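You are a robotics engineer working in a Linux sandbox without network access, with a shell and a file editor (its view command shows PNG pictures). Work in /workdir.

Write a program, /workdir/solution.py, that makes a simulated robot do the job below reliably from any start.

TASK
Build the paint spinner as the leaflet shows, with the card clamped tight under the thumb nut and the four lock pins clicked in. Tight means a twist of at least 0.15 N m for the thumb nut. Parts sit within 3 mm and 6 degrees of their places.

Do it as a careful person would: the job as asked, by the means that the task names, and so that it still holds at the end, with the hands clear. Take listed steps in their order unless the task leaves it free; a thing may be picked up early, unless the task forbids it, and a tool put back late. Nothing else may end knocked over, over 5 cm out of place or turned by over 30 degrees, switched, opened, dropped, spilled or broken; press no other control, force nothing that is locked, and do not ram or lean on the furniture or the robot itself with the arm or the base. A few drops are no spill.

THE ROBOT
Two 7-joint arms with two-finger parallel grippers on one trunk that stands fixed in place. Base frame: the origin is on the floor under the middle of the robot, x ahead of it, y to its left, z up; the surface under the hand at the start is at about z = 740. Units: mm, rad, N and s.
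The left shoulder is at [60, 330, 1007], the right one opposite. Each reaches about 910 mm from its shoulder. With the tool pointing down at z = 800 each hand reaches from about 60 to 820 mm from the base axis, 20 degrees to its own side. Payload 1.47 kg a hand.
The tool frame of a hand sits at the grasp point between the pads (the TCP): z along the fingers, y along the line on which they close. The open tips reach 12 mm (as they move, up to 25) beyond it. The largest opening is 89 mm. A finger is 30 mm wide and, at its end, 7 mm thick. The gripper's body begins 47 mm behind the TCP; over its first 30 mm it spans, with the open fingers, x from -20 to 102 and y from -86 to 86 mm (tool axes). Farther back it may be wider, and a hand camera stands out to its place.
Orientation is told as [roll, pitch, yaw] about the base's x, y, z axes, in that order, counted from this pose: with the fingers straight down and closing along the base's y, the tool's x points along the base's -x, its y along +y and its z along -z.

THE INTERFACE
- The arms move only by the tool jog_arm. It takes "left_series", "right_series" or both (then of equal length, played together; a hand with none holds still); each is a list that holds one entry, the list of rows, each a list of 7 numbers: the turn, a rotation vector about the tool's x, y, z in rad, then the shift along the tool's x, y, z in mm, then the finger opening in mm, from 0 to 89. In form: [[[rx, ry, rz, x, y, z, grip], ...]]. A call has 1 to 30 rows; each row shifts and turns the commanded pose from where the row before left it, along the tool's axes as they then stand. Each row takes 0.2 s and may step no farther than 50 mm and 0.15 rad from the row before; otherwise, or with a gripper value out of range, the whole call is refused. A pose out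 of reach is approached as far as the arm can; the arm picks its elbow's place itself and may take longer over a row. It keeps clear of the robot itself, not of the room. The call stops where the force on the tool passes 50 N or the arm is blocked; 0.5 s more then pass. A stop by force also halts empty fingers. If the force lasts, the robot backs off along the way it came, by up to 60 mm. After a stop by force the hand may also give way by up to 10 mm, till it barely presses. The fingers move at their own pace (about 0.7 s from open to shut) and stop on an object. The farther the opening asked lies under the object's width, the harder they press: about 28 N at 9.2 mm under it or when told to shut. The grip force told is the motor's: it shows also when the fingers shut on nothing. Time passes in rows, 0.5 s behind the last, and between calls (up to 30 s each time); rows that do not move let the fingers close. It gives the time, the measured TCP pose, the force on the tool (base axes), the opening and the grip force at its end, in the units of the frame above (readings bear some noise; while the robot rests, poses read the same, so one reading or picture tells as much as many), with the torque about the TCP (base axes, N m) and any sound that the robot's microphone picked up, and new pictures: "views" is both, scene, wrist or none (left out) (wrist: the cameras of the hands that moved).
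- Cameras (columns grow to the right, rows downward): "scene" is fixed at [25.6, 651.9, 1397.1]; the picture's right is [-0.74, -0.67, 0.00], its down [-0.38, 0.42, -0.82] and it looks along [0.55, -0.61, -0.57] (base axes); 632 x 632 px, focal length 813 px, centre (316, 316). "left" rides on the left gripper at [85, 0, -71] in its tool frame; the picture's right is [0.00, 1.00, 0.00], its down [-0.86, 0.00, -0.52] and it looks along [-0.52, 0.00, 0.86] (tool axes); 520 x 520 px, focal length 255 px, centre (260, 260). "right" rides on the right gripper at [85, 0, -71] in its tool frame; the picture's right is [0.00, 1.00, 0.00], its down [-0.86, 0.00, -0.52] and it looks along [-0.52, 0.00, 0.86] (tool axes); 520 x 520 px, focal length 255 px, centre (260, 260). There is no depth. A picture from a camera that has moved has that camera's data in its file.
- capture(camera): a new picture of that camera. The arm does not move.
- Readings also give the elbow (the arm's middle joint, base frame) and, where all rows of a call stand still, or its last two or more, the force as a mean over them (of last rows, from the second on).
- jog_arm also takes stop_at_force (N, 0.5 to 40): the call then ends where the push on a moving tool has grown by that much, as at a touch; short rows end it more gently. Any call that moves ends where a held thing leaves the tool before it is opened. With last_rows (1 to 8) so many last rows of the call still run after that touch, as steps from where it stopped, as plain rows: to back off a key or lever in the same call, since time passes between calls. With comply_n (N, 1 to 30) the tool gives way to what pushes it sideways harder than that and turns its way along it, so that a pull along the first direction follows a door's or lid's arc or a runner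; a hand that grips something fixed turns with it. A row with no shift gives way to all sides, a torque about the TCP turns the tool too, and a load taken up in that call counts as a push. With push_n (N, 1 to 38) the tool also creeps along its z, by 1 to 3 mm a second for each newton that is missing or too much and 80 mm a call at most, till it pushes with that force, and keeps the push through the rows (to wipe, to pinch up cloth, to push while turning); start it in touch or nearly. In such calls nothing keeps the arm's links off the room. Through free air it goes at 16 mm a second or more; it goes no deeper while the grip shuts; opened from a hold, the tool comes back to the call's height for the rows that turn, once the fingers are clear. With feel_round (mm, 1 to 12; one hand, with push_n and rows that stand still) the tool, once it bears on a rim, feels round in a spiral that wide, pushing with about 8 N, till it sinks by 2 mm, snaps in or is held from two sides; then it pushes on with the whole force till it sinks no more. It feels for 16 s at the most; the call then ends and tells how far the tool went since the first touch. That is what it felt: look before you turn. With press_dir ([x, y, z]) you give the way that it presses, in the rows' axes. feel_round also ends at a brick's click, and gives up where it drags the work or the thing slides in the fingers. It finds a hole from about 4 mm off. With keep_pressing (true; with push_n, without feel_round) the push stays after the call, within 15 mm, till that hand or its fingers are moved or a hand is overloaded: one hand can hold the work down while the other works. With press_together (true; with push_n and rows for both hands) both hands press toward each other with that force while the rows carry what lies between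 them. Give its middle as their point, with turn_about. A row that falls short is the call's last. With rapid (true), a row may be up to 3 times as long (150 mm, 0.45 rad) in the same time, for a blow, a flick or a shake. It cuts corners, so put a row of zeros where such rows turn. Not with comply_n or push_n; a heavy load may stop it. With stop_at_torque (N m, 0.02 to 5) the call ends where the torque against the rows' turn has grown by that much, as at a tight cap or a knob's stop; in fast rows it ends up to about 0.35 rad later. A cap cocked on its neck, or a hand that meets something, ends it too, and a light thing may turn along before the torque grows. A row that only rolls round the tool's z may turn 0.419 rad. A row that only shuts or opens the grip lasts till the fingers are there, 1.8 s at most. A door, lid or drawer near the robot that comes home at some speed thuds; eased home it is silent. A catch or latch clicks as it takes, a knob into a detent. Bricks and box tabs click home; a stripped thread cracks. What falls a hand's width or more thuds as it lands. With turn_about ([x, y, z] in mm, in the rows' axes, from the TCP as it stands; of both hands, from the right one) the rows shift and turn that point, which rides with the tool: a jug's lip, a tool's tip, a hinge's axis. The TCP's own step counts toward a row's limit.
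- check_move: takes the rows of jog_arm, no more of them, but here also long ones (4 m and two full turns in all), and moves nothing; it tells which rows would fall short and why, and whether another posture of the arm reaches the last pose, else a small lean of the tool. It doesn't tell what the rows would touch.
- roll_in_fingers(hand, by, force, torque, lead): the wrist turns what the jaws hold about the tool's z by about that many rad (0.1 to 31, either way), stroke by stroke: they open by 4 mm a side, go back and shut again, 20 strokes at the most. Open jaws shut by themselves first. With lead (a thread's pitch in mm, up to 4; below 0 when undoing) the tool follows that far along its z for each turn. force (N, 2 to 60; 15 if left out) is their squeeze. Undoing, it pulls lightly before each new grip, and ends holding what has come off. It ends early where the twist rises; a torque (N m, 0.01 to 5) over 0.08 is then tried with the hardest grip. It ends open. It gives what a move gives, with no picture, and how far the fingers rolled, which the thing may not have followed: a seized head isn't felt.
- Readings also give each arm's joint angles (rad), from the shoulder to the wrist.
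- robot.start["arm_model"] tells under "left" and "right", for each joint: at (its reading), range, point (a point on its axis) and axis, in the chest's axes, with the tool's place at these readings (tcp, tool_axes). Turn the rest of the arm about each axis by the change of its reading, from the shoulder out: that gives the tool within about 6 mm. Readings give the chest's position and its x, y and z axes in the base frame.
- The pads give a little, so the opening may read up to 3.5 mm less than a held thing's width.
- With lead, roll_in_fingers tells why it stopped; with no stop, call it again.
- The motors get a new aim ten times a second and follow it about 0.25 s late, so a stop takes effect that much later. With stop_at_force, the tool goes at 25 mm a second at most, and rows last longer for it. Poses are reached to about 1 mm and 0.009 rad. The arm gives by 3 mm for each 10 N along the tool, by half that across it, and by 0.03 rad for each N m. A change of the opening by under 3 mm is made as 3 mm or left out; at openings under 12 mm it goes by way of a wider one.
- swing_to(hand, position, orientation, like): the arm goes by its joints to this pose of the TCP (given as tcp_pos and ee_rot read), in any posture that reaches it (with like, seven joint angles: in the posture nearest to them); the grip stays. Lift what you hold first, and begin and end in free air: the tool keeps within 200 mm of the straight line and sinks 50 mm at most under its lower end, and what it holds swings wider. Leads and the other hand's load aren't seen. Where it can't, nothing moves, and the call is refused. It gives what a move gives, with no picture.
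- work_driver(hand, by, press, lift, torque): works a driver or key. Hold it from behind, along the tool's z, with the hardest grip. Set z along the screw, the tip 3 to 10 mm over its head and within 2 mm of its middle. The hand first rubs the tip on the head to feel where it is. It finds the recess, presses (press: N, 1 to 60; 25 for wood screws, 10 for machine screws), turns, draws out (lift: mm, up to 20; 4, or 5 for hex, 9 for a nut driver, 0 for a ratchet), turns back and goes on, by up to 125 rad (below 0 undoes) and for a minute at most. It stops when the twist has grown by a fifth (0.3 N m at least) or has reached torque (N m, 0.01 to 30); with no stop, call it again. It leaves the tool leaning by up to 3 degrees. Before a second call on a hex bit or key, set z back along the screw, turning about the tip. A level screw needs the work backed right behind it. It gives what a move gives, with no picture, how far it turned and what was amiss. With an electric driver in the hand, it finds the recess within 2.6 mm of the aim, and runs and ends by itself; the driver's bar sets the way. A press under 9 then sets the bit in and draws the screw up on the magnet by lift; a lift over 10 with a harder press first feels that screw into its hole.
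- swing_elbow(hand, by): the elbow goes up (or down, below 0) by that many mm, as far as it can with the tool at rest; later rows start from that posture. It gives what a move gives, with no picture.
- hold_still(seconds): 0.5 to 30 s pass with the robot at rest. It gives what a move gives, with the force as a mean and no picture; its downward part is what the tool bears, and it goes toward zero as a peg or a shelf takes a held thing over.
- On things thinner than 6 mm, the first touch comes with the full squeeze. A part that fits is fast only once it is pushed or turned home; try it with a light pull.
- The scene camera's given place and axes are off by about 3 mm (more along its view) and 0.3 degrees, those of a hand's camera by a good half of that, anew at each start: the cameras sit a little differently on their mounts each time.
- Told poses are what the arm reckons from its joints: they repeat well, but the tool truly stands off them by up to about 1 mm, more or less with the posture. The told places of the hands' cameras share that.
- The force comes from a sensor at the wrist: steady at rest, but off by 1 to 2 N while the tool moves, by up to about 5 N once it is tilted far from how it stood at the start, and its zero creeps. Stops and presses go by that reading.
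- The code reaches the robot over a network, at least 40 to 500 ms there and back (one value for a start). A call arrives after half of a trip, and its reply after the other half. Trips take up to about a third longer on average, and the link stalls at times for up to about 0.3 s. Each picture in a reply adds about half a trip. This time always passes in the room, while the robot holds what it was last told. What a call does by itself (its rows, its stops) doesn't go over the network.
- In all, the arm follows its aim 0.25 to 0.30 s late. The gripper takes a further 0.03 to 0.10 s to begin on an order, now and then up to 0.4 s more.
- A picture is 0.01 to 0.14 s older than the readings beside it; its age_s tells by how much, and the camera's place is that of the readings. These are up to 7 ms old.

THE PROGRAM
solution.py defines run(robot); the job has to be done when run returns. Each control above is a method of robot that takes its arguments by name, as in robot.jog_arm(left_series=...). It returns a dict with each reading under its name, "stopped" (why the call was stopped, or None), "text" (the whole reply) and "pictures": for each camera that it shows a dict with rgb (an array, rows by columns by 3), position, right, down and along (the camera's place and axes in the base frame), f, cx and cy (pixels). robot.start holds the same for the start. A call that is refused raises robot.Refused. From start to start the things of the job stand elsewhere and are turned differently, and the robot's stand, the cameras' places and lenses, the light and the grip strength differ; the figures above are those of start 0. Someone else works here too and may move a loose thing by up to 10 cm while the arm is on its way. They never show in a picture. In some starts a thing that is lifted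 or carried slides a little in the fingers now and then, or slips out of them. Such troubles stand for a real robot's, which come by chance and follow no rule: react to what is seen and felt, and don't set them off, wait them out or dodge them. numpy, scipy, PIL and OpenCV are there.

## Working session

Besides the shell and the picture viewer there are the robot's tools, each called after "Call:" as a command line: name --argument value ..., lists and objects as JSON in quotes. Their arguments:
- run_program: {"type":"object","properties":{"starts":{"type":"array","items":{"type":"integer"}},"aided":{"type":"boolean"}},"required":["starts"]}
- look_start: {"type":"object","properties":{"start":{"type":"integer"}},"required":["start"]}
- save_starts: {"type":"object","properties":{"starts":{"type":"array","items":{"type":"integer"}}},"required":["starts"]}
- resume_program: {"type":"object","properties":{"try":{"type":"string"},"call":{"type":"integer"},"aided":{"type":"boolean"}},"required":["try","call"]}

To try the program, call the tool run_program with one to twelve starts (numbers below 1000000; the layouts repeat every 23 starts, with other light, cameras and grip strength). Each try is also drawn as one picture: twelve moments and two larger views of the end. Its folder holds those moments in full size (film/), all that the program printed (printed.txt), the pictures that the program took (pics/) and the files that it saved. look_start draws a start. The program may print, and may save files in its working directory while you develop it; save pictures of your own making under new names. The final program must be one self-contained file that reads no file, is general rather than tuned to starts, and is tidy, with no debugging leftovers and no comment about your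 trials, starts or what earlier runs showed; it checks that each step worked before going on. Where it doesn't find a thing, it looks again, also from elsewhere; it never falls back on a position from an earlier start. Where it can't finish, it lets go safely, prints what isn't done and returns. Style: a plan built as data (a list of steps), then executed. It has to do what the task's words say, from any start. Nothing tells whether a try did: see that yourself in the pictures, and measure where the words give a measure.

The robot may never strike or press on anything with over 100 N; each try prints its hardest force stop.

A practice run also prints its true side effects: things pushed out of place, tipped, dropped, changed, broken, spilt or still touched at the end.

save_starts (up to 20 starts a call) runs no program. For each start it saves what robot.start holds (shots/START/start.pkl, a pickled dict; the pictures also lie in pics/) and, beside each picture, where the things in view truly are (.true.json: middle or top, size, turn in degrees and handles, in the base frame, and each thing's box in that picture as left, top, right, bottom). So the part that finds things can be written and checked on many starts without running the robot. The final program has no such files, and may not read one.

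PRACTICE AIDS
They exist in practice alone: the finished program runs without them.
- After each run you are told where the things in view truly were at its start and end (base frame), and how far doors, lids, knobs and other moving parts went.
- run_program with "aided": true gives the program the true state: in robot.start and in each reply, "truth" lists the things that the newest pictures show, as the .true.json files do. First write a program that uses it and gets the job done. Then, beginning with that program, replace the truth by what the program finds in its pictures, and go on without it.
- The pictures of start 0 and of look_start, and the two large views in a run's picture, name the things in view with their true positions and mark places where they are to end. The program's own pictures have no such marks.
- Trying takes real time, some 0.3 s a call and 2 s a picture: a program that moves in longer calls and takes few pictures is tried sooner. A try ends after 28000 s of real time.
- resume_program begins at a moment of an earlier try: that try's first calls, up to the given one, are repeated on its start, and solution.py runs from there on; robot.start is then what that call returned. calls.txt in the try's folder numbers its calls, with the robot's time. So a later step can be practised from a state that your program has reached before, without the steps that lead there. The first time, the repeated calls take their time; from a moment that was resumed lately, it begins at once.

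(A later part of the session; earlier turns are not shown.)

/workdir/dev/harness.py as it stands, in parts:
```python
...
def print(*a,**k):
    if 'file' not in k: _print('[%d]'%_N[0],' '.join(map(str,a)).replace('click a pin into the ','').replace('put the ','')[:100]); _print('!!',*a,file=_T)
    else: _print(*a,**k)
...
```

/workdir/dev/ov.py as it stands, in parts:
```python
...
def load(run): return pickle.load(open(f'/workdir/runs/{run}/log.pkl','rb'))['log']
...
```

Call:
run_program --starts '[86,87,88,89,90,91,92,93,94,95,96,97]' --aided true

```text
start 86: the program ran to its end; ended at 1101 s after 715 calls; force stops 0; side effects: none; picture: runs/053_start86/film.png
truly, at the start (base frame, mm): spinner base middle [716.0, 47.0, 768.0], turned -19.0 degrees; drip tub middle [730.0, 346.0, 755.0], turned -2.0 degrees; thrust bearing middle [609.0, 458.0, 745.0], turned 162.0 degrees; spinner platter middle [565.0, 337.0, 757.0], turned 81.0 degrees; spin card middle [551.0, -66.0, 759.0], turned -101.0 degrees; splash collar middle [834.0, -149.0, 759.0], turned -156.0 degrees; thumb nut middle [670.0, -189.0, 747.0], turned -177.0 degrees; lock pin middle [657.0, 162.0, 747.0], turned -175.0 degrees; lock pin middle [594.0, -229.0, 747.0], turned -23.0 degrees; lock pin middle [653.0, 241.0, 747.0], turned 94.0 degrees; lock pin middle [575.0, 207.0, 747.0], turned 42.0 degrees; pin holder middle [555.0, 100.0, 748.0], turned -90.0 degrees; platter rest middle [555.0, 275.0, 749.0], turned -90.0 degrees; card rest middle [551.0, -66.0, 749.0], turned -101.0 degrees
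truly, at the end (base frame, mm): spinner base middle [505.0, -209.0, 768.0], turned -89.0 degrees; drip tub middle [505.0, -209.0, 777.0], turned -88.0 degrees; spinner platter middle [505.0, -209.0, 801.0], turned -90.0 degrees; spin card middle [505.0, -210.0, 802.0], turned -158.0 degrees; splash collar middle [505.0, -209.0, 806.0], turned -88.0 degrees; thumb nut middle [505.0, -209.0, 810.0], turned 128.0 degrees; lock pin middle [445.0, -154.0, 797.0], turned 45.0 degrees; lock pin middle [560.0, -150.0, 797.0], turned -27.0 degrees; lock pin middle [564.0, -264.0, 797.0], turned 48.0 degrees; lock pin middle [450.0, -269.0, 797.0], turned -18.0 degrees; pin holder middle [555.0, 100.0, 748.0], turned -90.0 degrees; card rest middle [552.0, -67.0, 749.0], turned -100.0 degrees; platter rest middle [555.0, 275.0, 749.0], turned -90.0 degrees
[646] near right lug: the fingers met something at the pin
[715] The paint spinner is built.
calls 715 time 1101.3

start 87: the program ran to its end; ended at 1218 s after 718 calls; force stops 0; side effects: none; picture: runs/053_start87/film.png
truly, at the start (base frame, mm): spinner base middle [760.0, 75.0, 768.0], turned 121.0 degrees; drip tub middle [707.0, 362.0, 755.0], turned 120.0 degrees; thrust bearing middle [500.0, 432.0, 745.0], turned -173.0 degrees; spinner platter middle [531.0, 334.0, 757.0], turned -156.0 degrees; spin card middle [555.0, -125.0, 759.0], turned -90.0 degrees; splash collar middle [758.0, -175.0, 759.0], turned 180.0 degrees; thumb nut middle [463.0, -177.0, 747.0], turned -38.0 degrees; lock pin middle [595.0, -218.0, 747.0], turned -163.0 degrees; lock pin middle [471.0, -74.0, 747.0], turned -34.0 degrees; lock pin middle [699.0, -43.0, 747.0], turned -154.0 degrees; lock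 pin middle [615.0, 36.0, 747.0], turned 166.0 degrees; card rest middle [555.0, -125.0, 749.0], turned -90.0 degrees; pin holder middle [555.0, 50.0, 748.0], turned -90.0 degrees; platter rest middle [555.0, 225.0, 749.0], turned -90.0 degrees
truly, at the end (base frame, mm): spinner base middle [646.0, 1.0, 768.0], turned 90.0 degrees; drip tub middle [645.0, 1.0, 777.0], turned 91.0 degrees; spinner platter middle [646.0, 1.0, 801.0], turned 159.0 degrees; spin card middle [646.0, 2.0, 802.0], turned -103.0 degrees; splash collar middle [645.0, 1.0, 806.0], turned -179.0 degrees; thumb nut middle [646.0, 1.0, 810.0], turned -52.0 degrees; lock pin middle [587.0, 58.0, 798.0], turned 31.0 degrees; lock pin middle [589.0, -57.0, 797.0], turned -21.0 degrees; lock pin middle [702.0, 59.0, 797.0], turned -97.0 degrees; lock pin middle [703.0, -55.0, 797.0], turned 62.0 degrees; card rest middle [554.0, -128.0, 749.0], turned -92.0 degrees; platter rest middle [555.0, 225.0, 749.0], turned -90.0 degrees; pin holder middle [555.0, 50.0, 748.0], turned -90.0 degrees
[718] The paint spinner is built.
calls 718 time 1218.3

start 88: the program ran to its end; ended at 1187 s after 748 calls; force stops 0; side effects: none; picture: runs/053_start88/film.png
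truly, at the start (base frame, mm): spinner base middle [733.0, 91.0, 768.0], turned 103.0 degrees; drip tub middle [766.0, 319.0, 755.0], turned -54.0 degrees; thrust bearing middle [863.0, 130.0, 745.0], turned 129.0 degrees; spinner platter middle [571.0, 192.0, 758.0], turned 2.0 degrees; spin card middle [692.0, -110.0, 759.0], turned -93.0 degrees; splash collar middle [845.0, -158.0, 759.0], turned -103.0 degrees; thumb nut middle [582.0, -319.0, 747.0], turned 100.0 degrees; lock pin middle [557.0, 301.0, 747.0], turned 49.0 degrees; lock pin middle [593.0, -94.0, 747.0], turned -121.0 degrees; lock pin middle [701.0, -292.0, 747.0], turned -13.0 degrees; lock pin middle [550.0, -218.0, 747.0], turned 167.0 degrees; platter rest middle [605.0, 224.0, 749.0], turned -87.0 degrees; pin holder middle [605.0, 50.0, 748.0], turned -90.0 degrees; card rest middle [692.0, -110.0, 749.0], turned -93.0 degrees
truly, at the end (base frame, mm): spinner base middle [552.0, -80.0, 768.0], turned 90.0 degrees; drip tub middle [552.0, -80.0, 777.0], turned -89.0 degrees; spinner platter middle [552.0, -80.0, 801.0], turned -33.0 degrees; spin card middle [552.0, -79.0, 802.0], turned -84.0 degrees; splash collar middle [552.0, -79.0, 806.0], turned 1.0 degrees; thumb nut middle [552.0, -80.0, 810.0], turned 107.0 degrees; lock pin middle [610.0, -135.0, 797.0], turned 45.0 degrees; lock pin middle [607.0, -21.0, 797.0], turned -28.0 degrees; lock pin middle [493.0, -24.0, 797.0], turned 30.0 degrees; lock pin middle [496.0, -138.0, 798.0], turned -45.0 degrees; platter rest middle [606.0, 224.0, 749.0], turned -87.0 degrees; pin holder middle [605.0, 50.0, 748.0], turned -90.0 degrees; card rest middle [691.0, -113.0, 749.0], turned -96.0 degrees
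[747] The paint spinner is built.
calls 747 time 1187.2

start 89: the program ran to its end; ended at 1198 s after 759 calls; force stops 0; side effects: none; picture: runs/053_start89/film.png
truly, at the start (base frame, mm): spinner base middle [704.0, 15.0, 768.0], turned 105.0 degrees; drip tub middle [690.0, 347.0, 755.0], turned -84.0 degrees; thrust bearing middle [489.0, 37.0, 745.0], turned -167.0 degrees; spinner platter middle [506.0, 154.0, 757.0], turned 68.0 degrees; spin card middle [601.0, -161.0, 759.0], turned -98.0 degrees; splash collar middle [771.0, -277.0, 759.0], turned 35.0 degrees; thumb nut middle [737.0, -131.0, 747.0], turned 1.0 degrees; lock pin middle [474.0, 261.0, 747.0], turned 172.0 degrees; lock pin middle [548.0, -317.0, 747.0], turned 6.0 degrees; lock pin middle [802.0, -103.0, 747.0], turned -141.0 degrees; lock pin middle [482.0, -246.0, 747.0], turned 29.0 degrees; pin holder middle [555.0, 0.0, 748.0], turned -90.0 degrees; platter rest middle [557.0, 176.0, 749.0], turned -90.0 degrees; card rest middle [601.0, -161.0, 749.0], turned -98.0 degrees
truly, at the end (base frame, mm): spinner base middle [645.0, -1.0, 768.0], turned 90.0 degrees; drip tub middle [645.0, -1.0, 777.0], turned -89.0 degrees; spinner platter middle [646.0, 0.0, 801.0], turned 18.0 degrees; spin card middle [645.0, -1.0, 802.0], turned -113.0 degrees; splash collar middle [645.0, -1.0, 806.0], turned 91.0 degrees; thumb nut middle [646.0, 0.0, 810.0], turned -38.0 degrees; lock pin middle [703.0, -58.0, 797.0], turned 48.0 degrees; lock pin middle [587.0, 56.0, 797.0], turned 27.0 degrees; lock pin middle [589.0, -59.0, 798.0], turned -12.0 degrees; lock pin middle [702.0, 57.0, 797.0], turned -42.0 degrees; platter rest middle [557.0, 176.0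, 749.0], turned -90.0 degrees; card rest middle [601.0, -164.0, 749.0], turned -96.0 degrees; pin holder middle [555.0, 0.0, 748.0], turned -90.0 degrees
[457] far left lug: the pin does not go in
[759] The paint spinner is built.
calls 759 time 1198.0

start 90: the program ran to its end; ended at 1370 s after 902 calls; force stops 0; side effects: none; picture: runs/053_start90/film.png
truly, at the start (base frame, mm): spinner base middle [611.0, -34.0, 768.0], turned -67.0 degrees; drip tub middle [647.0, 173.0, 755.0], turned 169.0 degrees; thrust bearing middle [600.0, 335.0, 745.0], turned -98.0 degrees; spinner platter middle [434.0, 236.0, 757.0], turned 98.0 degrees; spin card middle [455.0, -211.0, 759.0], turned -115.0 degrees; splash collar middle [651.0, -329.0, 759.0], turned -17.0 degrees; thumb nut middle [375.0, -320.0, 747.0], turned 13.0 degrees; lock pin middle [358.0, -120.0, 747.0], turned 83.0 degrees; lock pin middle [422.0, 58.0, 747.0], turned 54.0 degrees; lock pin middle [412.0, -434.0, 747.0], turned -28.0 degrees; lock pin middle [468.0, -306.0, 747.0], turned -26.0 degrees; platter rest middle [455.0, 125.0, 749.0], turned -90.0 degrees; card rest middle [455.0, -211.0, 749.0], turned -115.0 degrees; pin holder middle [455.0, -50.0, 748.0], turned -90.0 degrees
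truly, at the end (base frame, mm): spinner base middle [551.0, 2.0, 768.0], turned -88.0 degrees; drip tub middle [550.0, 2.0, 777.0], turned -177.0 degrees; spinner platter middle [551.0, 2.0, 801.0], turned 69.0 degrees; spin card middle [550.0, 1.0, 802.0], turned -154.0 degrees; splash collar middle [551.0, 1.0, 806.0], turned 3.0 degrees; thumb nut middle [551.0, 2.0, 810.0], turned 15.0 degrees; lock pin middle [611.0, -52.0, 797.0], turned 31.0 degrees; lock pin middle [496.0, -58.0, 797.0], turned -17.0 degrees; lock pin middle [605.0, 62.0, 797.0], turned -38.0 degrees; lock pin middle [490.0, 56.0, 797.0], turned 31.0 degrees; card rest middle [454.0, -209.0, 749.0], turned -116.0 degrees; platter rest middle [455.0, 125.0, 749.0], turned -90.0 degrees; pin holder middle [455.0, -50.0, 748.0], turned -90.0 degrees
[442] far left lug: the pin does not go in
[634] far right lug: the pin does not go in
[902] The paint spinner is built.
calls 902 time 1369.6

start 91: the program ran to its end; ended at 1145 s after 720 calls; force stops 0; side effects: none; picture: runs/053_start91/film.png
truly, at the start (base frame, mm): spinner base middle [662.0, -3.0, 768.0], turned 97.0 degrees; drip tub middle [687.0, 225.0, 755.0], turned -2.0 degrees; thrust bearing middle [763.0, 351.0, 745.0], turned 63.0 degrees; spinner platter middle [500.0, 426.0, 757.0], turned -167.0 degrees; spin card middle [465.0, -90.0, 759.0], turned -89.0 degrees; splash collar middle [750.0, -204.0, 759.0], turned 61.0 degrees; thumb nut middle [569.0, -212.0, 747.0], turned -67.0 degrees; lock pin middle [789.0, 4.0, 747.0], turned -47.0 degrees; lock pin middle [430.0, 108.0, 747.0], turned -173.0 degrees; lock pin middle [429.0, -7.0, 747.0], turned -39.0 degrees; lock pin middle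 [496.0, -223.0, 747.0], turned 172.0 degrees; platter rest middle [505.0, 225.0, 749.0], turned -90.0 degrees; pin holder middle [505.0, 50.0, 748.0], turned -90.0 degrees; card rest middle [465.0, -90.0, 749.0], turned -89.0 degrees
truly, at the end (base frame, mm): spinner base middle [596.0, 2.0, 768.0], turned 90.0 degrees; drip tub middle [595.0, 2.0, 777.0], turned 0.0 degrees; spinner platter middle [595.0, 2.0, 801.0], turned 142.0 degrees; spin card middle [597.0, 2.0, 802.0], turned -82.0 degrees; splash collar middle [595.0, 3.0, 806.0], turned 90.0 degrees; thumb nut middle [595.0, 2.0, 810.0], turned -80.0 degrees; lock pin middle [538.0, -55.0, 797.0], turned -12.0 degrees; lock pin middle [653.0, -55.0, 797.0], turned -173.0 degrees; lock pin middle [538.0, 60.0, 797.0], turned 11.0 degrees; lock pin middle [653.0, 60.0, 797.0], turned -46.0 degrees; card rest middle [464.0, -92.0, 749.0], turned -90.0 degrees; platter rest middle [505.0, 225.0, 749.0], turned -90.0 degrees; pin holder middle [505.0, 50.0, 748.0], turned -90.0 degrees
[439] far right lug: the left hand was stopped: stopped in row 7 (left hand): the held thing left the tool
[445] far right lug: the pin does not lie as it seemed
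[720] The paint spinner is built.
calls 720 time 1144.7

start 92: the program ran to its end; ended at 1760 s after 1137 calls; force stops 0; side effects: none; picture: runs/053_start92/film.png
truly, at the start (base frame, mm): spinner base middle [703.0, -13.0, 768.0], turned -8.0 degrees; drip tub middle [736.0, 238.0, 755.0], turned -9.0 degrees; thrust bearing middle [594.0, -88.0, 745.0], turned -36.0 degrees; spinner platter middle [525.0, 309.0, 757.0], turned 142.0 degrees; spin card middle [536.0, -204.0, 759.0], turned -71.0 degrees; splash collar middle [743.0, -207.0, 759.0], turned -75.0 degrees; thumb nut middle [425.0, -183.0, 747.0], turned -18.0 degrees; lock pin middle [597.0, -41.0, 747.0], turned 59.0 degrees; lock pin middle [804.0, 14.0, 747.0], turned -4.0 degrees; lock pin middle [611.0, -310.0, 747.0], turned 108.0 degrees; lock pin middle [499.0, 202.0, 747.0], turned -105.0 degrees; platter rest middle [505.0, 125.0, 749.0], turned -90.0 degrees; card rest middle [536.0, -204.0, 749.0], turned -71.0 degrees; pin holder middle [505.0, -50.0, 748.0], turned -90.0 degrees
truly, at the end (base frame, mm): spinner base middle [600.0, 80.0, 768.0], turned 0.0 degrees; drip tub middle [600.0, 80.0, 777.0], turned 1.0 degrees; spinner platter middle [600.0, 80.0, 801.0], turned 94.0 degrees; spin card middle [600.0, 79.0, 802.0], turned -83.0 degrees; splash collar middle [600.0, 80.0, 806.0], turned 0.0 degrees; thumb nut middle [600.0, 80.0, 810.0], turned -35.0 degrees; lock pin middle [658.0, 23.0, 797.0], turned 60.0 degrees; lock pin middle [542.0, 136.0, 797.0], turned 13.0 degrees; platter rest middle [505.0, 125.0, 749.0], turned -90.0 degrees; card rest middle [535.0, -207.0, 749.0], turned -72.0 degrees; pin holder middle [505.0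, -50.0, 748.0], turned -90.0 degrees
[62] drip tub on the boss: the tub is not where it was
[434] far right lug: the left hand was stopped: stopped in row 19 (left hand): the held thing left the too
[466] far right lug: the pin slipped out of the fingers
[472] far right lug: the pin does not lie as it seemed
[742] near right lug: the pin is not to be seen
[798] near right lug: the pin is not to be seen
[854] near right lug: the pin is not to be seen
[910] near right lug: the pin is not to be seen
[966] near right lug: the pin is not to be seen
[1021] near right lug: the pin is not to be seen
[1078] near right lug: the pin is not to be seen
[1134] near right lug: the pin is not to be seen
[1137] Not done: near right lug; take the hands away
calls 1137 time 1760.2

start 93: the program ran to its end; ended at 1082 s after 724 calls; force stops 0; side effects: none; picture: runs/053_start93/film.png
truly, at the start (base frame, mm): spinner base middle [663.0, -125.0, 768.0], turned -176.0 degrees; drip tub middle [706.0, 91.0, 755.0], turned 66.0 degrees; thrust bearing middle [562.0, -41.0, 745.0], turned -128.0 degrees; spinner platter middle [507.0, 226.0, 757.0], turned -31.0 degrees; spin card middle [511.0, -272.0, 759.0], turned -86.0 degrees; splash collar middle [726.0, -357.0, 759.0], turned -179.0 degrees; thumb nut middle [417.0, -256.0, 747.0], turned -31.0 degrees; lock pin middle [702.0, -28.0, 747.0], turned -72.0 degrees; lock pin middle [487.0, 9.0, 747.0], turned -47.0 degrees; lock pin middle [606.0, -473.0, 747.0], turned 133.0 degrees; lock pin middle [573.0, -414.0, 747.0], turned 152.0 degrees; card rest middle [511.0, -272.0, 749.0], turned -86.0 degrees; platter rest middle [505.0, 75.0, 749.0], turned -90.0 degrees; pin holder middle [505.0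, -100.0, 748.0], turned -90.0 degrees
truly, at the end (base frame, mm): spinner base middle [590.0, -50.0, 768.0], turned 180.0 degrees; drip tub middle [590.0, -49.0, 777.0], turned 1.0 degrees; spinner platter middle [590.0, -49.0, 801.0], turned -53.0 degrees; spin card middle [590.0, -48.0, 802.0], turned -62.0 degrees; splash collar middle [590.0, -49.0, 806.0], turned -179.0 degrees; thumb nut middle [590.0, -49.0, 810.0], turned -43.0 degrees; lock pin middle [532.0, 7.0, 797.0], turned 14.0 degrees; lock pin middle [533.0, -107.0, 797.0], turned -44.0 degrees; lock pin middle [646.0, 8.0, 797.0], turned -45.0 degrees; lock pin middle [647.0, -106.0, 797.0], turned 62.0 degrees; pin holder middle [505.0, -100.0, 748.0], turned -90.0 degrees; platter rest middle [505.0, 75.0, 749.0], turned -90.0 degrees; card rest middle [511.0, -273.0, 749.0], turned -87.0 degrees
[724] The paint spinner is built.
calls 724 time 1081.9

start 94: the program ran to its end; ended at 1590 s after 919 calls; force stops 0; side effects: none; picture: runs/053_start94/film.png
truly, at the start (base frame, mm): spinner base middle [683.0, -37.0, 768.0], turned 179.0 degrees; drip tub middle [650.0, 194.0, 755.0], turned 92.0 degrees; thrust bearing middle [451.0, -145.0, 745.0], turned 70.0 degrees; spinner platter middle [457.0, 126.0, 758.0], turned -112.0 degrees; spin card middle [494.0, -241.0, 759.0], turned -87.0 degrees; splash collar middle [576.0, -412.0, 759.0], turned -48.0 degrees; thumb nut middle [664.0, -144.0, 747.0], turned 18.0 degrees; lock pin middle [457.0, 295.0, 747.0], turned 97.0 degrees; lock pin middle [591.0, -152.0, 747.0], turned -16.0 degrees; lock pin middle [419.0, -99.0, 747.0], turned 8.0 degrees; lock pin middle [615.0, -213.0, 747.0], turned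 2.0 degrees; card rest middle [494.0, -241.0, 749.0], turned -87.0 degrees; pin holder middle [505.0, -50.0, 748.0], turned -90.0 degrees; platter rest middle [505.0, 125.0, 749.0], turned -90.0 degrees
truly, at the end (base frame, mm): spinner base middle [594.0, 0.0, 768.0], turned 180.0 degrees; drip tub middle [593.0, -1.0, 777.0], turned 90.0 degrees; spinner platter middle [594.0, 0.0, 801.0], turned 170.0 degrees; spin card middle [594.0, 0.0, 802.0], turned -132.0 degrees; splash collar middle [593.0, -1.0, 806.0], turned 0.0 degrees; thumb nut middle [594.0, 0.0, 810.0], turned -64.0 degrees; lock pin middle [651.0, 57.0, 797.0], turned -39.0 degrees; lock pin middle [536.0, 57.0, 797.0], turned -167.0 degrees; platter rest middle [505.0, 125.0, 749.0], turned -90.0 degrees; card rest middle [494.0, -241.0, 749.0], turned -88.0 degrees; pin holder middle [505.0, -50.0, 748.0], turned -90.0 degrees
[458] far left lug: the pin does not go in
[540] far left lug: the pin does not go in
[625] far left lug: the pin does not go in
[715] far right lug: the right hand was stopped: stopped in row 18 (right hand): the held thing left the t
[810] near left lug: the right hand was stopped: stopped in row 8 (right hand): the held thing left the to
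[895] near right lug: no hand can get at a pin
[898] near right lug: no hand can get at a pin
[901] near right lug: no hand can get at a pin
[904] near right lug: no hand can get at a pin
[907] near right lug: no hand can get at a pin
[910] near right lug: no hand can get at a pin
[913] near right lug: no hand can get at a pin
[916] near right lug: no hand can get at a pin
[919] Not done: near right lug; take the hands away
calls 919 time 1589.5

start 95: the program ran to its end; ended at 1094 s after 723 calls; force stops 0; side effects: none; picture: runs/053_start95/film.png
truly, at the start (base frame, mm): spinner base middle [607.0, 115.0, 768.0], turned -11.0 degrees; drip tub middle [703.0, 304.0, 755.0], turned 2.0 degrees; thrust bearing middle [575.0, 447.0, 745.0], turned 50.0 degrees; spinner platter middle [499.0, 383.0, 757.0], turned 90.0 degrees; spin card middle [475.0, -138.0, 759.0], turned -118.0 degrees; splash collar middle [658.0, -142.0, 759.0], turned -32.0 degrees; thumb nut middle [526.0, -66.0, 747.0], turned -161.0 degrees; lock pin middle [383.0, 213.0, 747.0], turned 134.0 degrees; lock pin middle [368.0, -270.0, 747.0], turned 7.0 degrees; lock pin middle [708.0, 107.0, 747.0], turned -7.0 degrees; lock pin middle [393.0, 87.0, 747.0], turned -147.0 degrees; platter rest middle [455.0, 225.0, 749.0], turned -90.0 degrees; card rest middle [475.0, -138.0, 749.0], turned -118.0 degrees; pin holder middle [455.0, 50.0, 748.0], turned -90.0 degrees
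truly, at the end (base frame, mm): spinner base middle [565.0, 51.0, 768.0], turned 1.0 degrees; drip tub middle [565.0, 51.0, 777.0], turned 1.0 degrees; spinner platter middle [565.0, 51.0, 801.0], turned -44.0 degrees; spin card middle [564.0, 51.0, 802.0], turned 137.0 degrees; splash collar middle [565.0, 51.0, 806.0], turned 1.0 degrees; thumb nut middle [565.0, 51.0, 810.0], turned 29.0 degrees; lock pin middle [507.0, 107.0, 797.0], turned 29.0 degrees; lock pin middle [624.0, -5.0, 798.0], turned 57.0 degrees; lock pin middle [509.0, -7.0, 797.0], turned -27.0 degrees; lock pin middle [621.0, 110.0, 797.0], turned -43.0 degrees; card rest middle [475.0, -142.0, 749.0], turned -117.0 degrees; platter rest middle [455.0, 225.0, 749.0], turned -90.0 degrees; pin holder middle [455.0, 50.0, 748.0], turned -90.0 degrees
[723] The paint spinner is built.
calls 723 time 1093.6

start 96: the program ran to its end; ended at 1440 s after 824 calls; force stops 0; side effects: none; picture: runs/053_start96/film.png
truly, at the start (base frame, mm): spinner base middle [732.0, -47.0, 768.0], turned 76.0 degrees; drip tub middle [734.0, 129.0, 755.0], turned -94.0 degrees; thrust bearing middle [729.0, 290.0, 745.0], turned 140.0 degrees; spinner platter middle [687.0, 325.0, 757.0], turned -81.0 degrees; spin card middle [494.0, -178.0, 759.0], turned -69.0 degrees; splash collar middle [742.0, -245.0, 759.0], turned 169.0 degrees; thumb nut middle [525.0, -341.0, 747.0], turned -138.0 degrees; lock pin middle [481.0, 254.0, 747.0], turned 41.0 degrees; lock pin middle [616.0, -3.0, 747.0], turned -146.0 degrees; lock pin middle [618.0, 148.0, 747.0], turned -31.0 degrees; lock pin middle [602.0, -299.0, 747.0], turned -40.0 degrees; card rest middle [494.0, -178.0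, 749.0], turned -69.0 degrees; platter rest middle [555.0, 175.0, 749.0], turned -90.0 degrees; pin holder middle [555.0, 0.0, 748.0], turned -90.0 degrees
truly, at the end (base frame, mm): spinner base middle [641.0, 1.0, 768.0], turned 90.0 degrees; drip tub middle [641.0, 1.0, 777.0], turned 0.0 degrees; spinner platter middle [641.0, 1.0, 801.0], turned 149.0 degrees; spin card middle [642.0, 2.0, 802.0], turned -133.0 degrees; splash collar middle [641.0, 1.0, 806.0], turned 180.0 degrees; thumb nut middle [641.0, 1.0, 810.0], turned 138.0 degrees; lock pin middle [698.0, -56.0, 797.0], turned 50.0 degrees; lock pin middle [698.0, 58.0, 797.0], turned -61.0 degrees; lock pin middle [583.0, -56.0, 797.0], turned -32.0 degrees; lock pin middle [583.0, 59.0, 797.0], turned 27.0 degrees; card rest middle [493.0, -178.0, 749.0], turned -70.0 degrees; platter rest middle [555.0, 175.0, 749.0], turned -90.0 degrees; pin holder middle [555.0, 0.0, 748.0], turned -90.0 degrees
[824] The paint spinner is built.
calls 824 time 1440.3

start 97: the program ran to its end; ended at 1012 s after 647 calls; force stops 0; side effects: none; picture: runs/053_start97/film.png
truly, at the start (base frame, mm): spinner base middle [596.0, -44.0, 768.0], turned 3.0 degrees; drip tub middle [621.0, 243.0, 755.0], turned 11.0 degrees; thrust bearing middle [383.0, 8.0, 745.0], turned -171.0 degrees; spinner platter middle [443.0, 322.0, 757.0], turned -15.0 degrees; spin card middle [421.0, -260.0, 759.0], turned -79.0 degrees; splash collar middle [624.0, -287.0, 759.0], turned 127.0 degrees; thumb nut middle [393.0, -119.0, 747.0], turned -172.0 degrees; lock pin middle [653.0, 135.0, 747.0], turned 107.0 degrees; lock pin middle [611.0, 138.0, 747.0], turned -177.0 degrees;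 lock pin middle [379.0, -45.0, 747.0], turned 62.0 degrees; lock pin middle [515.0, -415.0, 747.0], turned -65.0 degrees; platter rest middle [455.0, 125.0, 749.0], turned -90.0 degrees; card rest middle [421.0, -260.0, 749.0], turned -79.0 degrees; pin holder middle [455.0, -50.0, 748.0], turned -90.0 degrees
truly, at the end (base frame, mm): spinner base middle [551.0, 1.0, 768.0], turned 0.0 degrees; drip tub middle [551.0, 2.0, 777.0], turned 0.0 degrees; spinner platter middle [551.0, 1.0, 801.0], turned -49.0 degrees; spin card middle [551.0, 2.0, 802.0], turned -52.0 degrees; splash collar middle [551.0, 2.0, 806.0], turned 90.0 degrees; thumb nut middle [551.0, 1.0, 810.0], turned 167.0 degrees; lock pin middle [608.0, -56.0, 797.0], turned 44.0 degrees; lock pin middle [494.0, -56.0, 797.0], turned -23.0 degrees; lock pin middle [494.0, 59.0, 797.0], turned 27.0 degrees; lock pin middle [608.0, 59.0, 797.0], turned -45.0 degrees; platter rest middle [455.0, 125.0, 749.0], turned -90.0 degrees; card rest middle [418.0, -260.0, 749.0], turned -82.0 degrees; pin holder middle [455.0, -50.0, 748.0], turned -90.0 degrees
[647] The paint spinner is built.
calls 647 time 1011.5
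```

```bash
cd /workdir/dev; cat > t_pins.py <<'EOF'
import sys; sys.path.insert(0,'/workdir/dev')
from ov import *
run=sys.argv[1]; lo,hi=int(sys.argv[2]),int(sys.argv[3]); name=sys.argv[4] if len(sys.argv)>4 else 'lock pin'
for k,e in enumerate(load(run)):
    if lo<=e['call']<=hi:
        print(k,e['call'],e['side'][0],np.round(e['hand'][0]).astype(int),[tuple(int(c) for c in x['centre']) for x in e['truth'] if x['name']==name])
EOF
python3 t_pins.py 053_start92 420 745; echo; sed -n '/STEP 11/,/^!!/p' ../runs/053_start92/trace.txt | cut -c1-220 | tail -20
```

```text
55 425 l [494 185 798] [(597, -41, 747), (804, 14, 747), (656, 138, 797), (499, 202, 747)]
56 432 l [494 185 767] [(597, -41, 747), (804, 14, 747), (656, 138, 797), (499, 202, 747)]
57 437 l [469 226 950] [(597, -41, 747), (804, 14, 747), (656, 138, 797), (72, 155, 53)]
58 441 r [594 -45 798] [(597, -41, 747), (804, 14, 747), (656, 138, 797)]
59 446 r [594 -45 767] [(597, -41, 747), (804, 14, 747), (656, 138, 797)]
60 450 r [ 447 -172  797] [(451, -168, 777), (804, 14, 747), (656, 138, 797)]
61 459 l [ 464 -156  798] [(451, -167, 747), (804, 14, 747), (656, 138, 797), (72, 155, 53)]
62 465 l [ 464 -155  766] [(451, -168, 747), (804, 14, 747), (656, 138, 797), (72, 155, 53)]
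63 469 l [ 432 -167  950] [(446, -174, 751), (804, 14, 747), (656, 138, 797)]
64 472 l [ 449 -194  798] [(446, -174, 751), (804, 14, 747), (656, 138, 797)]
65 476 r [ 430 -202  810] [(446, -174, 751), (804, 14, 747), (656, 138, 797)]
66 484 r [ 444 -179  781] [(447, -174, 751), (804, 14, 747), (656, 138, 797)]
67 494 r [ 481 -326  949] [(515, -330, 747), (804, 14, 747), (656, 138, 797)]
68 497 r [ 511 -327  797] [(515, -330, 747), (804, 14, 747), (656, 138, 797)]
69 503 r [ 511 -328  766] [(515, -330, 747), (804, 14, 747), (656, 138, 797)]
70 507 r [ 448 -170  795] [(452, -167, 775), (804, 14, 747), (656, 138, 797)]
71 516 l [ 465 -156  798] [(452, -168, 747), (804, 14, 747), (656, 138, 797), (72, 155, 53)]
72 521 l [ 464 -155  767] [(452, -169, 747), (804, 14, 747), (656, 138, 797), (72, 155, 53)]
73 527 l [ 453 -142  867] [(454, -169, 865), (804, 14, 747), (656, 138, 797)]
74 530 r [ 392 -212  909] [(454, -169, 865), (804, 14, 747), (656, 138, 797)]
75 533 r [ 462 -205  901] [(454, -169, 865), (804, 14, 747), (656, 138, 797)]
76 541 r [ 462 -189  886] [(454, -169, 865), (804, 14, 747), (656, 138, 797)]
77 546 l [538 144 860] [(657, 24, 848), (804, 14, 747), (656, 138, 797)]
78 552 r [664  18 878] [(657, 24, 848), (804, 14, 747), (656, 138, 797)]
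79 555 r [663  18 844] [(657, 23, 815), (804, 14, 747), (656, 138, 797)]
80 571 r [664  18 855] [(658, 23, 797), (804, 14, 747), (656, 138, 797)]
81 589 l [781  17 804] [(659, 23, 797), (804, 14, 747), (656, 138, 797)]
82 595 l [796  14 771] [(659, 23, 797), (804, 14, 747), (656, 138, 797)]
83 602 l [ 636 -135  802] [(659, 23, 797), (645, -135, 778), (656, 138, 797)]
84 611 r [ 661 -136  797] [(659, 23, 797), (645, -137, 747), (656, 138, 797)]
85 623 r [ 663 -137  768] [(659, 23, 797), (646, -137, 748), (656, 138, 797)]
86 627 r [ 628 -161  868] [(659, 23, 797), (628, -135, 867), (656, 138, 797)]
87 630 l [566 -91 909] [(659, 23, 797), (628, -135, 867), (656, 138, 797)]
88 633 l [636 -98 901] [(659, 23, 797), (628, -135, 867), (656, 138, 797)]
89 643 l [ 636 -117  886] [(659, 23, 797), (628, -135, 867), (656, 138, 797)]
90 648 r [665  17 860] [(659, 23, 797), (543, 137, 851), (656, 138, 797)]
91 654 l [539 144 879] [(659, 23, 797), (543, 137, 852), (656, 138, 797)]
92 657 l [538 143 844] [(659, 23, 797), (542, 136, 817), (656, 138, 797)]
93 676 l [537 143 853] [(658, 23, 797), (542, 136, 797), (657, 138, 797)]
94 691 l [ 469  260 1020] [(658, 23, 797), (542, 136, 797), (657, 138, 797)]
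95 694 l [ 660  221 1019] [(658, 23, 797), (542, 136, 797), (657, 138, 797)]
96 698 r [ 471 -260 1020] [(658, 23, 797), (542, 136, 797), (657, 138, 797)]
97 701 r [ 661 -220 1019] [(658, 23, 797), (542, 136, 797), (657, 138, 797)]
98 705 l [439 380 930] [(658, 23, 797), (542, 136, 797), (657, 138, 797)]
99 708 l [619 380 929] [(658, 23, 797), (542, 136, 797), (657, 138, 797)]
100 714 l [699 200 950] [(658, 23, 797), (542, 136, 797), (657, 138, 797)]
101 719 l [560  90 931] [(658, 23, 797), (542, 136, 797), (657, 138, 797)]
102 722 l [420 130 931] [(658, 23, 797), (542, 136, 797), (657, 138, 797)]
103 726 r [ 441 -380  930] [(658, 23, 797), (542, 136, 797), (657, 138, 797)]
104 729 r [ 621 -380  929] [(658, 23, 797), (542, 136, 797), (657, 138, 797)]
105 734 r [ 701 -199  949] [(658, 23, 797), (542, 136, 797), (657, 138, 797)]
106 739 r [561 -90 930] [(658, 23, 797), (542, 136, 797), (657, 138, 797)]
107 742 r [ 421 -131  930] [(658, 23, 797), (542, 136, 797), (657, 138, 797)]

== STEP 11 click a pin into the far right lug (call 421)
   422 690s r park>travel>follow p[ 497.4 -419.2  961.3] w0.0 F[-0.8 -0.1 -0.2] T[ 0.01 -0.1  -0.01] q[-0.3 -0.1  0.1  2.1  0.   1.1 -0.2] 
   423 693s l approach>travel>follow p[493.4 185.3 797.5] w17.8 F[-0.6  0.3  0.6] T[-0.05 -0.09  0.01] q[ 0.7  0.2 -0.3  2.3  0.1  0.6  1.5] 
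  look #55 call 425 left q[ 0.66  0.25 -0.33  2.29  0.14  0.61  1.54]
     fit measure pin p[498.77 200.99 746.6 ] moved [ 0.38 -0.88  0.  ] turned 1.2 tilt 0.0 q0.96 err [-0.1 -0.4 -0.4] tilt90 dyaw -0.7
     fit measure pin p[498.77 200.99 746.6 ] moved [0.14 0.46 0.  ] turned 1.2 tilt 0.0 q0.96 err [-0.1 -0.4 -0.4] tilt90 dyaw -0.7
     fit lies_otherwise standing pin p[499.95 205.77 740.  ] moved [0.03 0.15 0.  ] turned 0.0 tilt 0.0 q0.70
   426 695s l take_for>take>settle p[494.7 184.6 798.1] w17.8 F[-0.6  0.3  0.2] T[-0.06 -0.1   0.01] q[ 0.7  0.3 -0.3  2.3  0.1  0.6  1.5] 
   427 698s l fetch_pin>take_for>take p[494.5 184.3 766.9] w17.8 F[-0.4  0.3  0.5] T[-0.06 -0.06  0.01] q[ 0.6  0.3 -0.3  2.3  0.2  0.5  1.5] 
   428 698s l take_for>take>settle p[494.2 184.4 766.5] w17.8 F[-0.6  0.2  0.3] T[-0.05 -0.09  0.01] q[ 0.6  0.3 -0.3  2.3  0.2  0.5  1.5] 
   429 699s l take_for>take>settle p[494.3 185.3 767.2] w17.8 F[-0.4  0.4  0.2] T[-0.07 -0.07  0.01] q[ 0.6  0.3 -0.3  2.3  0.2  0.6  1.5] 
   430 701s l take_for>take>set_grip p[494.4 185.3 767.2] w5.6 F[-0.5  0.2  0.2] T[-0.05 -0.08  0.01] q[ 0.6  0.3 -0.3  2.3  0.2  0.6  1.5] 
  look #56 call 432 left q[ 0.63  0.33 -0.3   2.29  0.18  0.55  1.49]
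     fit note_load pin p[498.71 200.94 746.6 ] moved [-0.09 -0.04  0.  ] turned 0.0 tilt 0.0 q0.96 err [-0.1 -0.4 -0.4] tilt90 dyaw 94.3
   433 703s l take_for>take>shift p[494.1 185.3 788.8] w5.6 F[-0.6  0.2  0.2] T[-0.05 -0.09  0.  ] q[ 0.6  0.3 -0.3  2.3  0.1  0.6  1.5] 
   434 708s l pass_pin>travel>follow p[476.4 245.4 845.7] w0.0 F[-0.3  1.4 -0.5] T[-0.24 -0.05  0.03] q[ 0.2  0.1 -0.2  2.4  0.8  0.9 -1.2] stopped in row 19 (left hand): the held thing left the tool; the commanded pose 
!! click a pin into the far right lug: the left hand was stopped: stopped in row 19 (left hand): the held thing left the tool; the commanded pose is now the measured one
```

```bash
cd /workdir/dev; python3 t_pins.py 053_start94 690 900; grep -n "held thing left" ../runs/053_start94/trace.txt | cut -c1-260
```

```text
63 691 l [455 313 766] [(457, 295, 747), (651, 57, 797), (419, -99, 747), (615, -213, 747)]
64 695 l [468 273 867] [(468, 246, 866), (651, 57, 797), (419, -99, 747), (615, -213, 747)]
65 700 r [405 203 908] [(468, 246, 866), (651, 57, 797), (419, -99, 747), (615, -213, 747)]
66 703 r [476 210 901] [(467, 246, 867), (651, 57, 797), (419, -99, 747), (615, -213, 747)]
67 710 r [475 227 887] [(467, 246, 867), (651, 57, 797), (419, -99, 747), (615, -213, 747)]
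68 718 r [633 -56 950] [(659, -52, 747), (651, 57, 797), (419, -99, 747), (615, -213, 747)]
69 722 l [435 -97 798] [(659, -52, 747), (651, 57, 797), (419, -99, 747), (615, -213, 747)]
70 728 l [437 -95 766] [(659, -52, 747), (651, 57, 797), (418, -98, 747), (615, -213, 747)]
71 736 l [ 452 -126  866] [(659, -52, 747), (651, 57, 797), (451, -154, 866), (615, -213, 747)]
72 739 r [ 390 -196  909] [(659, -52, 747), (651, 57, 797), (451, -154, 866), (615, -213, 747)]
73 742 r [ 459 -189  901] [(659, -52, 747), (651, 57, 797), (451, -154, 866), (615, -213, 747)]
74 750 r [ 459 -172  886] [(659, -52, 747), (651, 57, 797), (451, -154, 867), (615, -213, 747)]
75 757 l [534  65 860] [(659, -52, 747), (651, 57, 797), (653, -56, 851), (615, -213, 747)]
76 763 r [659 -61 878] [(659, -52, 747), (651, 57, 797), (653, -56, 851), (615, -213, 747)]
77 766 r [656 -62 843] [(659, -52, 747), (651, 57, 797), (651, -57, 816), (615, -213, 747)]
78 786 r [656 -64 853] [(659, -52, 747), (651, 56, 797), (651, -58, 797), (615, -213, 747)]
79 803 r [ 634 -213  799] [(659, -52, 747), (652, 56, 797), (651, -58, 797), (615, -213, 747)]
80 808 r [ 632 -212  768] [(659, -52, 747), (652, 56, 797), (651, -58, 797), (615, -213, 747)]
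81 813 r [ 591 -210  950] [(659, -52, 747), (652, 56, 797), (651, -58, 797), (579, -206, 747)]
82 816 r [ 561 -203  798] [(659, -52, 747), (652, 56, 797), (651, -58, 797), (579, -206, 747)]
83 822 r [ 561 -203  767] [(659, -52, 747), (652, 56, 797), (651, -58, 797), (579, -206, 747)]
84 826 r [ 612 -243  866] [(659, -52, 747), (652, 56, 797), (651, -58, 797), (612, -216, 865)]
85 829 l [ 550 -172  908] [(659, -52, 747), (652, 56, 797), (651, -58, 797), (612, -216, 865)]
86 832 l [ 620 -179  901] [(659, -52, 747), (652, 56, 797), (651, -58, 797), (612, -216, 865)]
87 842 l [ 621 -196  884] [(659, -52, 747), (652, 56, 797), (651, -58, 797), (612, -216, 865)]
88 847 r [657 -64 860] [(659, -52, 747), (652, 56, 797), (651, -58, 797), (535, 55, 851)]
89 853 l [532  62 878] [(659, -52, 747), (652, 56, 797), (651, -58, 797), (535, 55, 851)]
90 856 l [534  65 844] [(659, -52, 747), (652, 56, 797), (651, -58, 797), (537, 57, 816)]
91 876 l [533  64 857] [(659, -52, 747), (651, 56, 797), (651, -58, 797), (536, 57, 801)]
92 895 r [604 -50 847] [(659, -52, 747), (651, 57, 797), (651, -58, 797), (536, 57, 797)]
93 898 r [604 -50 846] [(659, -52, 747), (651, 57, 797), (651, -58, 797), (536, 57, 797)]
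1032:   715 1242s r stand_pin>travel>follow p[658.6 -61.9 880.9] w0.0 F[0.6 0.9 0.4] T[-0.13  0.08  0.03] q[ 0.3  0.7  0.2  1.2 -0.1  1.2  1.3] heard: thud | stopped in row 18 (right hand): the held thing left the tool; the commanded pose is now the measured o
1033:!! click a pin into the far right lug: the right hand was stopped: stopped in row 18 (right hand): the held thing left the tool; the commanded pose is now the measured one
1160:   810 1401s r pass_pin>travel>follow p[ 625.2 -222.2  822.1] w0.0 F[ 0.4  0.7 -0.2] T[-0.1   0.06  0.02] q[0.1 0.5 0.  1.8 0.3 0.8 0.4] stopped in row 8 (right hand): the held thing left the tool; the commanded pose is now the measured one
1161:!! click a pin into the near left lug: the right hand was stopped: stopped in row 8 (right hand): the held thing left the tool; the commanded pose is now the measured one
```

```bash
cd /workdir/dev; cat t_slips2.py; cat p2_hand.py
```

```text
import glob,re,sys,numpy as np
def P(l):
    m=re.search(r' p\[([^\]]*)\]',l); return np.array(m.group(1).split(),float) if m else None
for f in sorted(glob.glob('runs/0*/trace.txt')):
    run=f.split('/')[1]
    L=open(f).read().split('\n')
    if not L or not L[0].startswith('== STEP 0'): continue
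    site=None; out=[]
    for i,l in enumerate(L):
        if l.startswith('   site ['): site=np.array(re.search(r'\[([^\]]*)\]',l).group(1).split(),float)
        m=re.search(r'fit note_load (\w+)',l)
        if m:
            kind=m.group(1); j=i
            while not re.match(r'   \d+ ',L[j]): j-=1
            p0=P(L[j]); t0=float(L[j].split()[1][:-1])
        if l.startswith('!!') and 'left the tool' in l and site is not None:
            j=i
            while not re.match(r'   \d+ ',L[j]): j-=1
            p=P(L[j]); t=float(L[j].split()[1][:-1])
            out.append(f'{kind} d{np.linalg.norm((p-p0)[:2]):.0f} up{p[2]-p0[2]:.0f} r{np.linalg.norm((p-site)[:2]):.0f} t{t-t0:.0f}')
    if out: print(run,' | '.join(out))


# ---------------------------------------------------------------- the robot

WRIST_BEND = 0.4


class Rig:
    """The robot with its newest readings."""

    def __init__(self, robot):
        self.robot, self.reading = robot, dict(robot.start)
        self.hands = [Hand(self, side) for side in SIDES]
        self.snaps = 0

    def call(self, name, **arguments):
        try:
            reply = getattr(self.robot, name)(**arguments)
        except self.robot.Refused as refusal:
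            raise Refusal(f"{name} was refused: {refusal}") from refusal
        self.reading.update(reply)
        self.snaps += "snap" in reply["text"]
        if reply.get("stopped"):
            for hand in self.hands:
                hand.take_over()
        return reply

    def move_together(self, stops):
        """Takes both hands a short way to their stops at once; gives the reply."""
        series = {}
        for hand, (p, rot) in stops.items():
            poses = [(hand.aim + (p - hand.aim) * share, rot) for share in (0.25, 0.5, 0.75, 1, 1, 1)]
            series[hand.side + "_series"] = [hand.rows_for(poses)]
        for hand, stop in stops.items():
            hand.aim, hand.aim_rot = stop
        return self.call("jog_arm", **series)


class Hand:
    """One arm with its gripper and camera; load is what it holds, in the tool frame."""

    def __init__(self, rig, side):
        self.rig, self.side = rig, side
        self.outward = 1.0 if side == "left" else -1.0
        start = rig.reading
        self.chain = Chain(start["arm_model"][side], np.array(start["chest position"]),
                           start["chest axes"])
        self.mount = (np.array(start["pictures"][side]["position"]) - self.p) @ self.rot
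        self.grip, self.load, self.load_width = WIDE_OPEN, None, 0.0
        self.take_over()

    def read(self, name):
        return np.array(self.rig.reading[f"{self.side}_{name}"], float)

    @property
    def other(self):
        return self.rig.hands[1 - SIDES.index(self.side)]

    @property
    def p(self):
        return self.read("tcp_pos")

    @property
    def rot(self):
        return Rotation.from_euler("xyz", self.read("ee_rot")).as_matrix() @ FINGERS_DOWN

    @property
    def joints(self):
        return self.read("joint angles")

    @property
    def opening(self):
        return float(self.read("grip_width"))

    @property
    def twisted(self):
        """Whether the arm has drifted far from its elbow-up posture."""
        return abs(self.joints[2]) > 1.1 or abs(self.joints[4]) > 1.5

    @property
    def has_lost_load(self):
        return self.load is not None and self.opening < self.load_width - 3.0

    def is_at(self, p, rot, within=4.0):
        return length(self.p - p) < within and angle_between(self.rot, rot) < within / 100

    def take_over(self):
        """Goes on from the measured pose instead of the commanded one."""
        self.aim, self.aim_rot = self.p, self.rot

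    def hold(self, thing):
        self.load = thing.at((thing.p - self.p) @ self.rot, self.rot.T @ thing.rot)

    def held(self):
        return self.load.at(self.p + self.rot @ self.load.p, self.rot @ self.load.rot)

    def pose_for(self, goal):
        """The pose that puts the load where the goal is."""
        rot = goal.rot @ self.load.rot.T
        return goal.p - rot @ self.load.p, rot

    def route(self, stops, pace=35.0):
        """Poses for rows through the stops, rolling the way round that the last joint allows."""
        poses, start, q = [], (self.aim, self.aim_rot), self.joints
        for stop in stops:
            best = None
            for long_way in (False, True):
                leg = poses_between(start, stop, pace, long_way)
                end, over = q, 0.0
                for pose in leg[::-3][::-1]:
                    end = self.chain.solve(end, *pose, rounds=5)[0]
                    over = max(over, abs(end[6]) - self.chain.high[6])
                if best is None or over < best[0]:
                    best = over, leg, end
                if over < 0.02 or angle_between(start[1], stop[1]) < 0.2:
                    break
            poses += best[1]
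            start, q = stop, best[2]
        return poses

    def strays(self, q):
        """Whether the arm hangs low or sticks out to the side at these joint angles."""
        elbow, wrist = self.chain.forward(q)[2][3:5]
        return (self.outward * elbow[1] > max(430, self.outward * wrist[1] - 20)
                or elbow[2] < TABLE + 340 or wrist[2] < TABLE + 110)

    def easy_rows(self, poses):
        """How many of the poses the arm will run through with its elbow up and its wrist bent."""
        q = self.joints
        for count, pose in enumerate(poses):
            q = self.chain.solve(q, *pose, rounds=5)[0]
            if self.strays(q) or abs(q[5]) < WRIST_BEND:
                return count
        return len(poses)

    def follow(self, poses):
        """Runs through poses in free air, raising the elbow wherever it strays."""
        while poses:
            count = max(2, self.easy_rows(poses))
            stopped = self.play(poses[:count])
            if stopped:
                raise Trouble(f"the {self.side} hand was stopped: {stopped}")
            poses = poses[count:]
            if self.strays(self.joints):
                self.rig.call("swing_elbow", hand=self.side, by=300)

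    def rows_for(self, poses):
        rows, p0, rot0 = [], self.aim, self.aim_rot
        for p1, rot1 in poses:
            rows.append([float(v) for v in (*rotvec_of(rot0.T @ rot1), *((p1 - p0) @ rot0), self.grip)])
            p0, rot0 = p1, rot1
        return rows

    def jog(self, rows, **options):
        return self.rig.call("jog_arm", **{self.side + "_series": [rows]}, **options)

    def play(self, poses, **options):
        """Runs through the poses; tells why it stopped, if it did."""
        while poses:
            poses = poses_between((self.aim, self.aim_rot), poses[0], 45.0) + poses[1:]
            part, poses = poses[:30], poses[30:]
            stopped = self.jog(self.rows_for(part), **options)["stopped"]
            if stopped:
                return stopped
            self.aim, self.aim_rot = part[-1]
            if not self.is_at(*part[-1], within=9) or {"push_n", "comply_n"} & {*options}:
                self.take_over()
        return None

    def move(self, p, rot=None, pace=35.0, **options):
        stop = (np.array(p, float), self.aim_rot if rot is None else rot)
        return self.play(self.route([stop], pace), **options)

    def shift(self, step, pace=20.0, **options):
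        return self.move(self.aim + step, pace=pace, **options)

    def roll(self, angle, sink=0.0, **options):
        """Turns about the tool's axis and moves along it."""
        count = max(1, math.ceil(abs(angle) / 0.3))
        return self.play([(self.aim + self.aim_rot[:, 2] * sink * t, self.aim_rot @ spin(angle * t))
                          for t in np.arange(1, count + 1) / count], **options)

    def settle(self, p, rot, within=0.6):
        """Brings the measured pose onto the wanted one, making up for the arm's lasting error."""
        for _ in range(4):
            miss, twist = p - self.p, rotvec_of(rot @ self.rot.T)
            if length(miss[:2]) < within and abs(miss[2]) < 2 * within and length(twist) < 0.007:
                return
            share = 1.0 if length(miss) > 2 else 0.6
            if self.move(self.aim + share * miss, turn(twist) @ self.aim_rot, pace=12.0):
                break
        if not self.is_at(p, rot):
            raise Trouble(f"the {self.side} hand can't reach its pose")

    def press(self, force):
        """Pushes straight down and keeps pushing."""
        self.play([(self.aim, self.aim_rot)] * 10, push_n=force, keep_pressing=True,
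                  press_dir=(-UP @ self.aim_rot).tolist())

    def swing(self, p, rot):
        """Goes to a pose by the joints, into the elbow-up posture."""
        angles = Rotation.from_matrix(rot @ FINGERS_DOWN).as_euler("xyz")
        self.rig.call("swing_to", hand=self.side, position=p.tolist(), orientation=angles.tolist(),
                      like=self.chain.posture(p, rot)[0].tolist())
        self.take_over()

        self.grip = float(opening)
        self.jog([[0.0] * 6 + [self.grip]])
        return self.opening

    def rest(self, seconds=0.5):
        """Waits; gives the mean force on the tool."""
        self.rig.call("hold_still", seconds=seconds)
        return self.read("force")

    def picture(self):
        self.rest()
        picture = self.rig.call("capture", camera=self.side)["pictures"][self.side]
        return picture, np.array([picture[name] for name in ("right", "down", "along")], float)

    def look(self):
        picture, axes = self.picture()
        view = View(picture, self.p + self.rot @ self.mount, axes)
        view.hidden[435:] = True
        return view.behind([gripper_at(self.p, self.rot, self.opening, own=True)], grow=3)

    def align_camera(self, poses):
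        """Finds where the camera truly sits from where it sees the open fingertips."""
        views = []
        for pose in poses:
            self.move(*pose)
            picture, axes = self.picture()
            views.append(View(picture, self.mount, axes @ self.rot))
            views[-1].hidden[372:] = True
        tips = Thing("fingertips", np.zeros(3), shape=Shape("dark", fingertips(self.opening)))
        tips = fit(views, tips, (2, 2, 2, 0, 0, 0), (12, 6, 3, 2))
        if tips.quality < 0.3:
            raise Trouble(f"the {self.side} camera doesn't show its fingertips")
        self.mount = self.mount - tips.p


class Push:
    """A hand that is to bear straight down on the spot right under it.

    Under load the arm gives way upward and away from its shoulder; the aims make up for both.
    """

    def __init__(self, hand):
        self.hand, self.zero = hand, hand.rest()
        self.spot, self.rot = hand.p, hand.rot

    @property
    def force(self):
        return self.hand.read("force") - self.zero

    def slide_to(self, spot):
        """Goes over to another spot, barely touching, as far as that is easy."""
        self.spot = spot
        for _ in range(4):
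            if length((self.hand.p - spot)[:2]) < 0.6 or length(self.force[:2]) > 5:
                return
            self.hand.shift(level_part(spot - self.hand.p) + 0.4 * max(0.0, self.force[2] - 1.5) * UP)

    def aim_for(self, wanted):
        """The next aim on the way to a push of that many newtons."""
        hand, force = self.hand, self.force
        more = np.clip(wanted - force[2], -8, 4)
        drift = level_part(hand.p - self.spot - 0.3 * force)
        give = 0.55 * UP + 0.2 * unit(level_part(hand.p - hand.chain.shoulder)) * (force[2] > 1.5)
        righting = turn(0.7 * rotvec_of(self.rot @ hand.rot.T))
        return hand.aim - 0.7 * drift - more * give, righting @ hand.aim_rot
```

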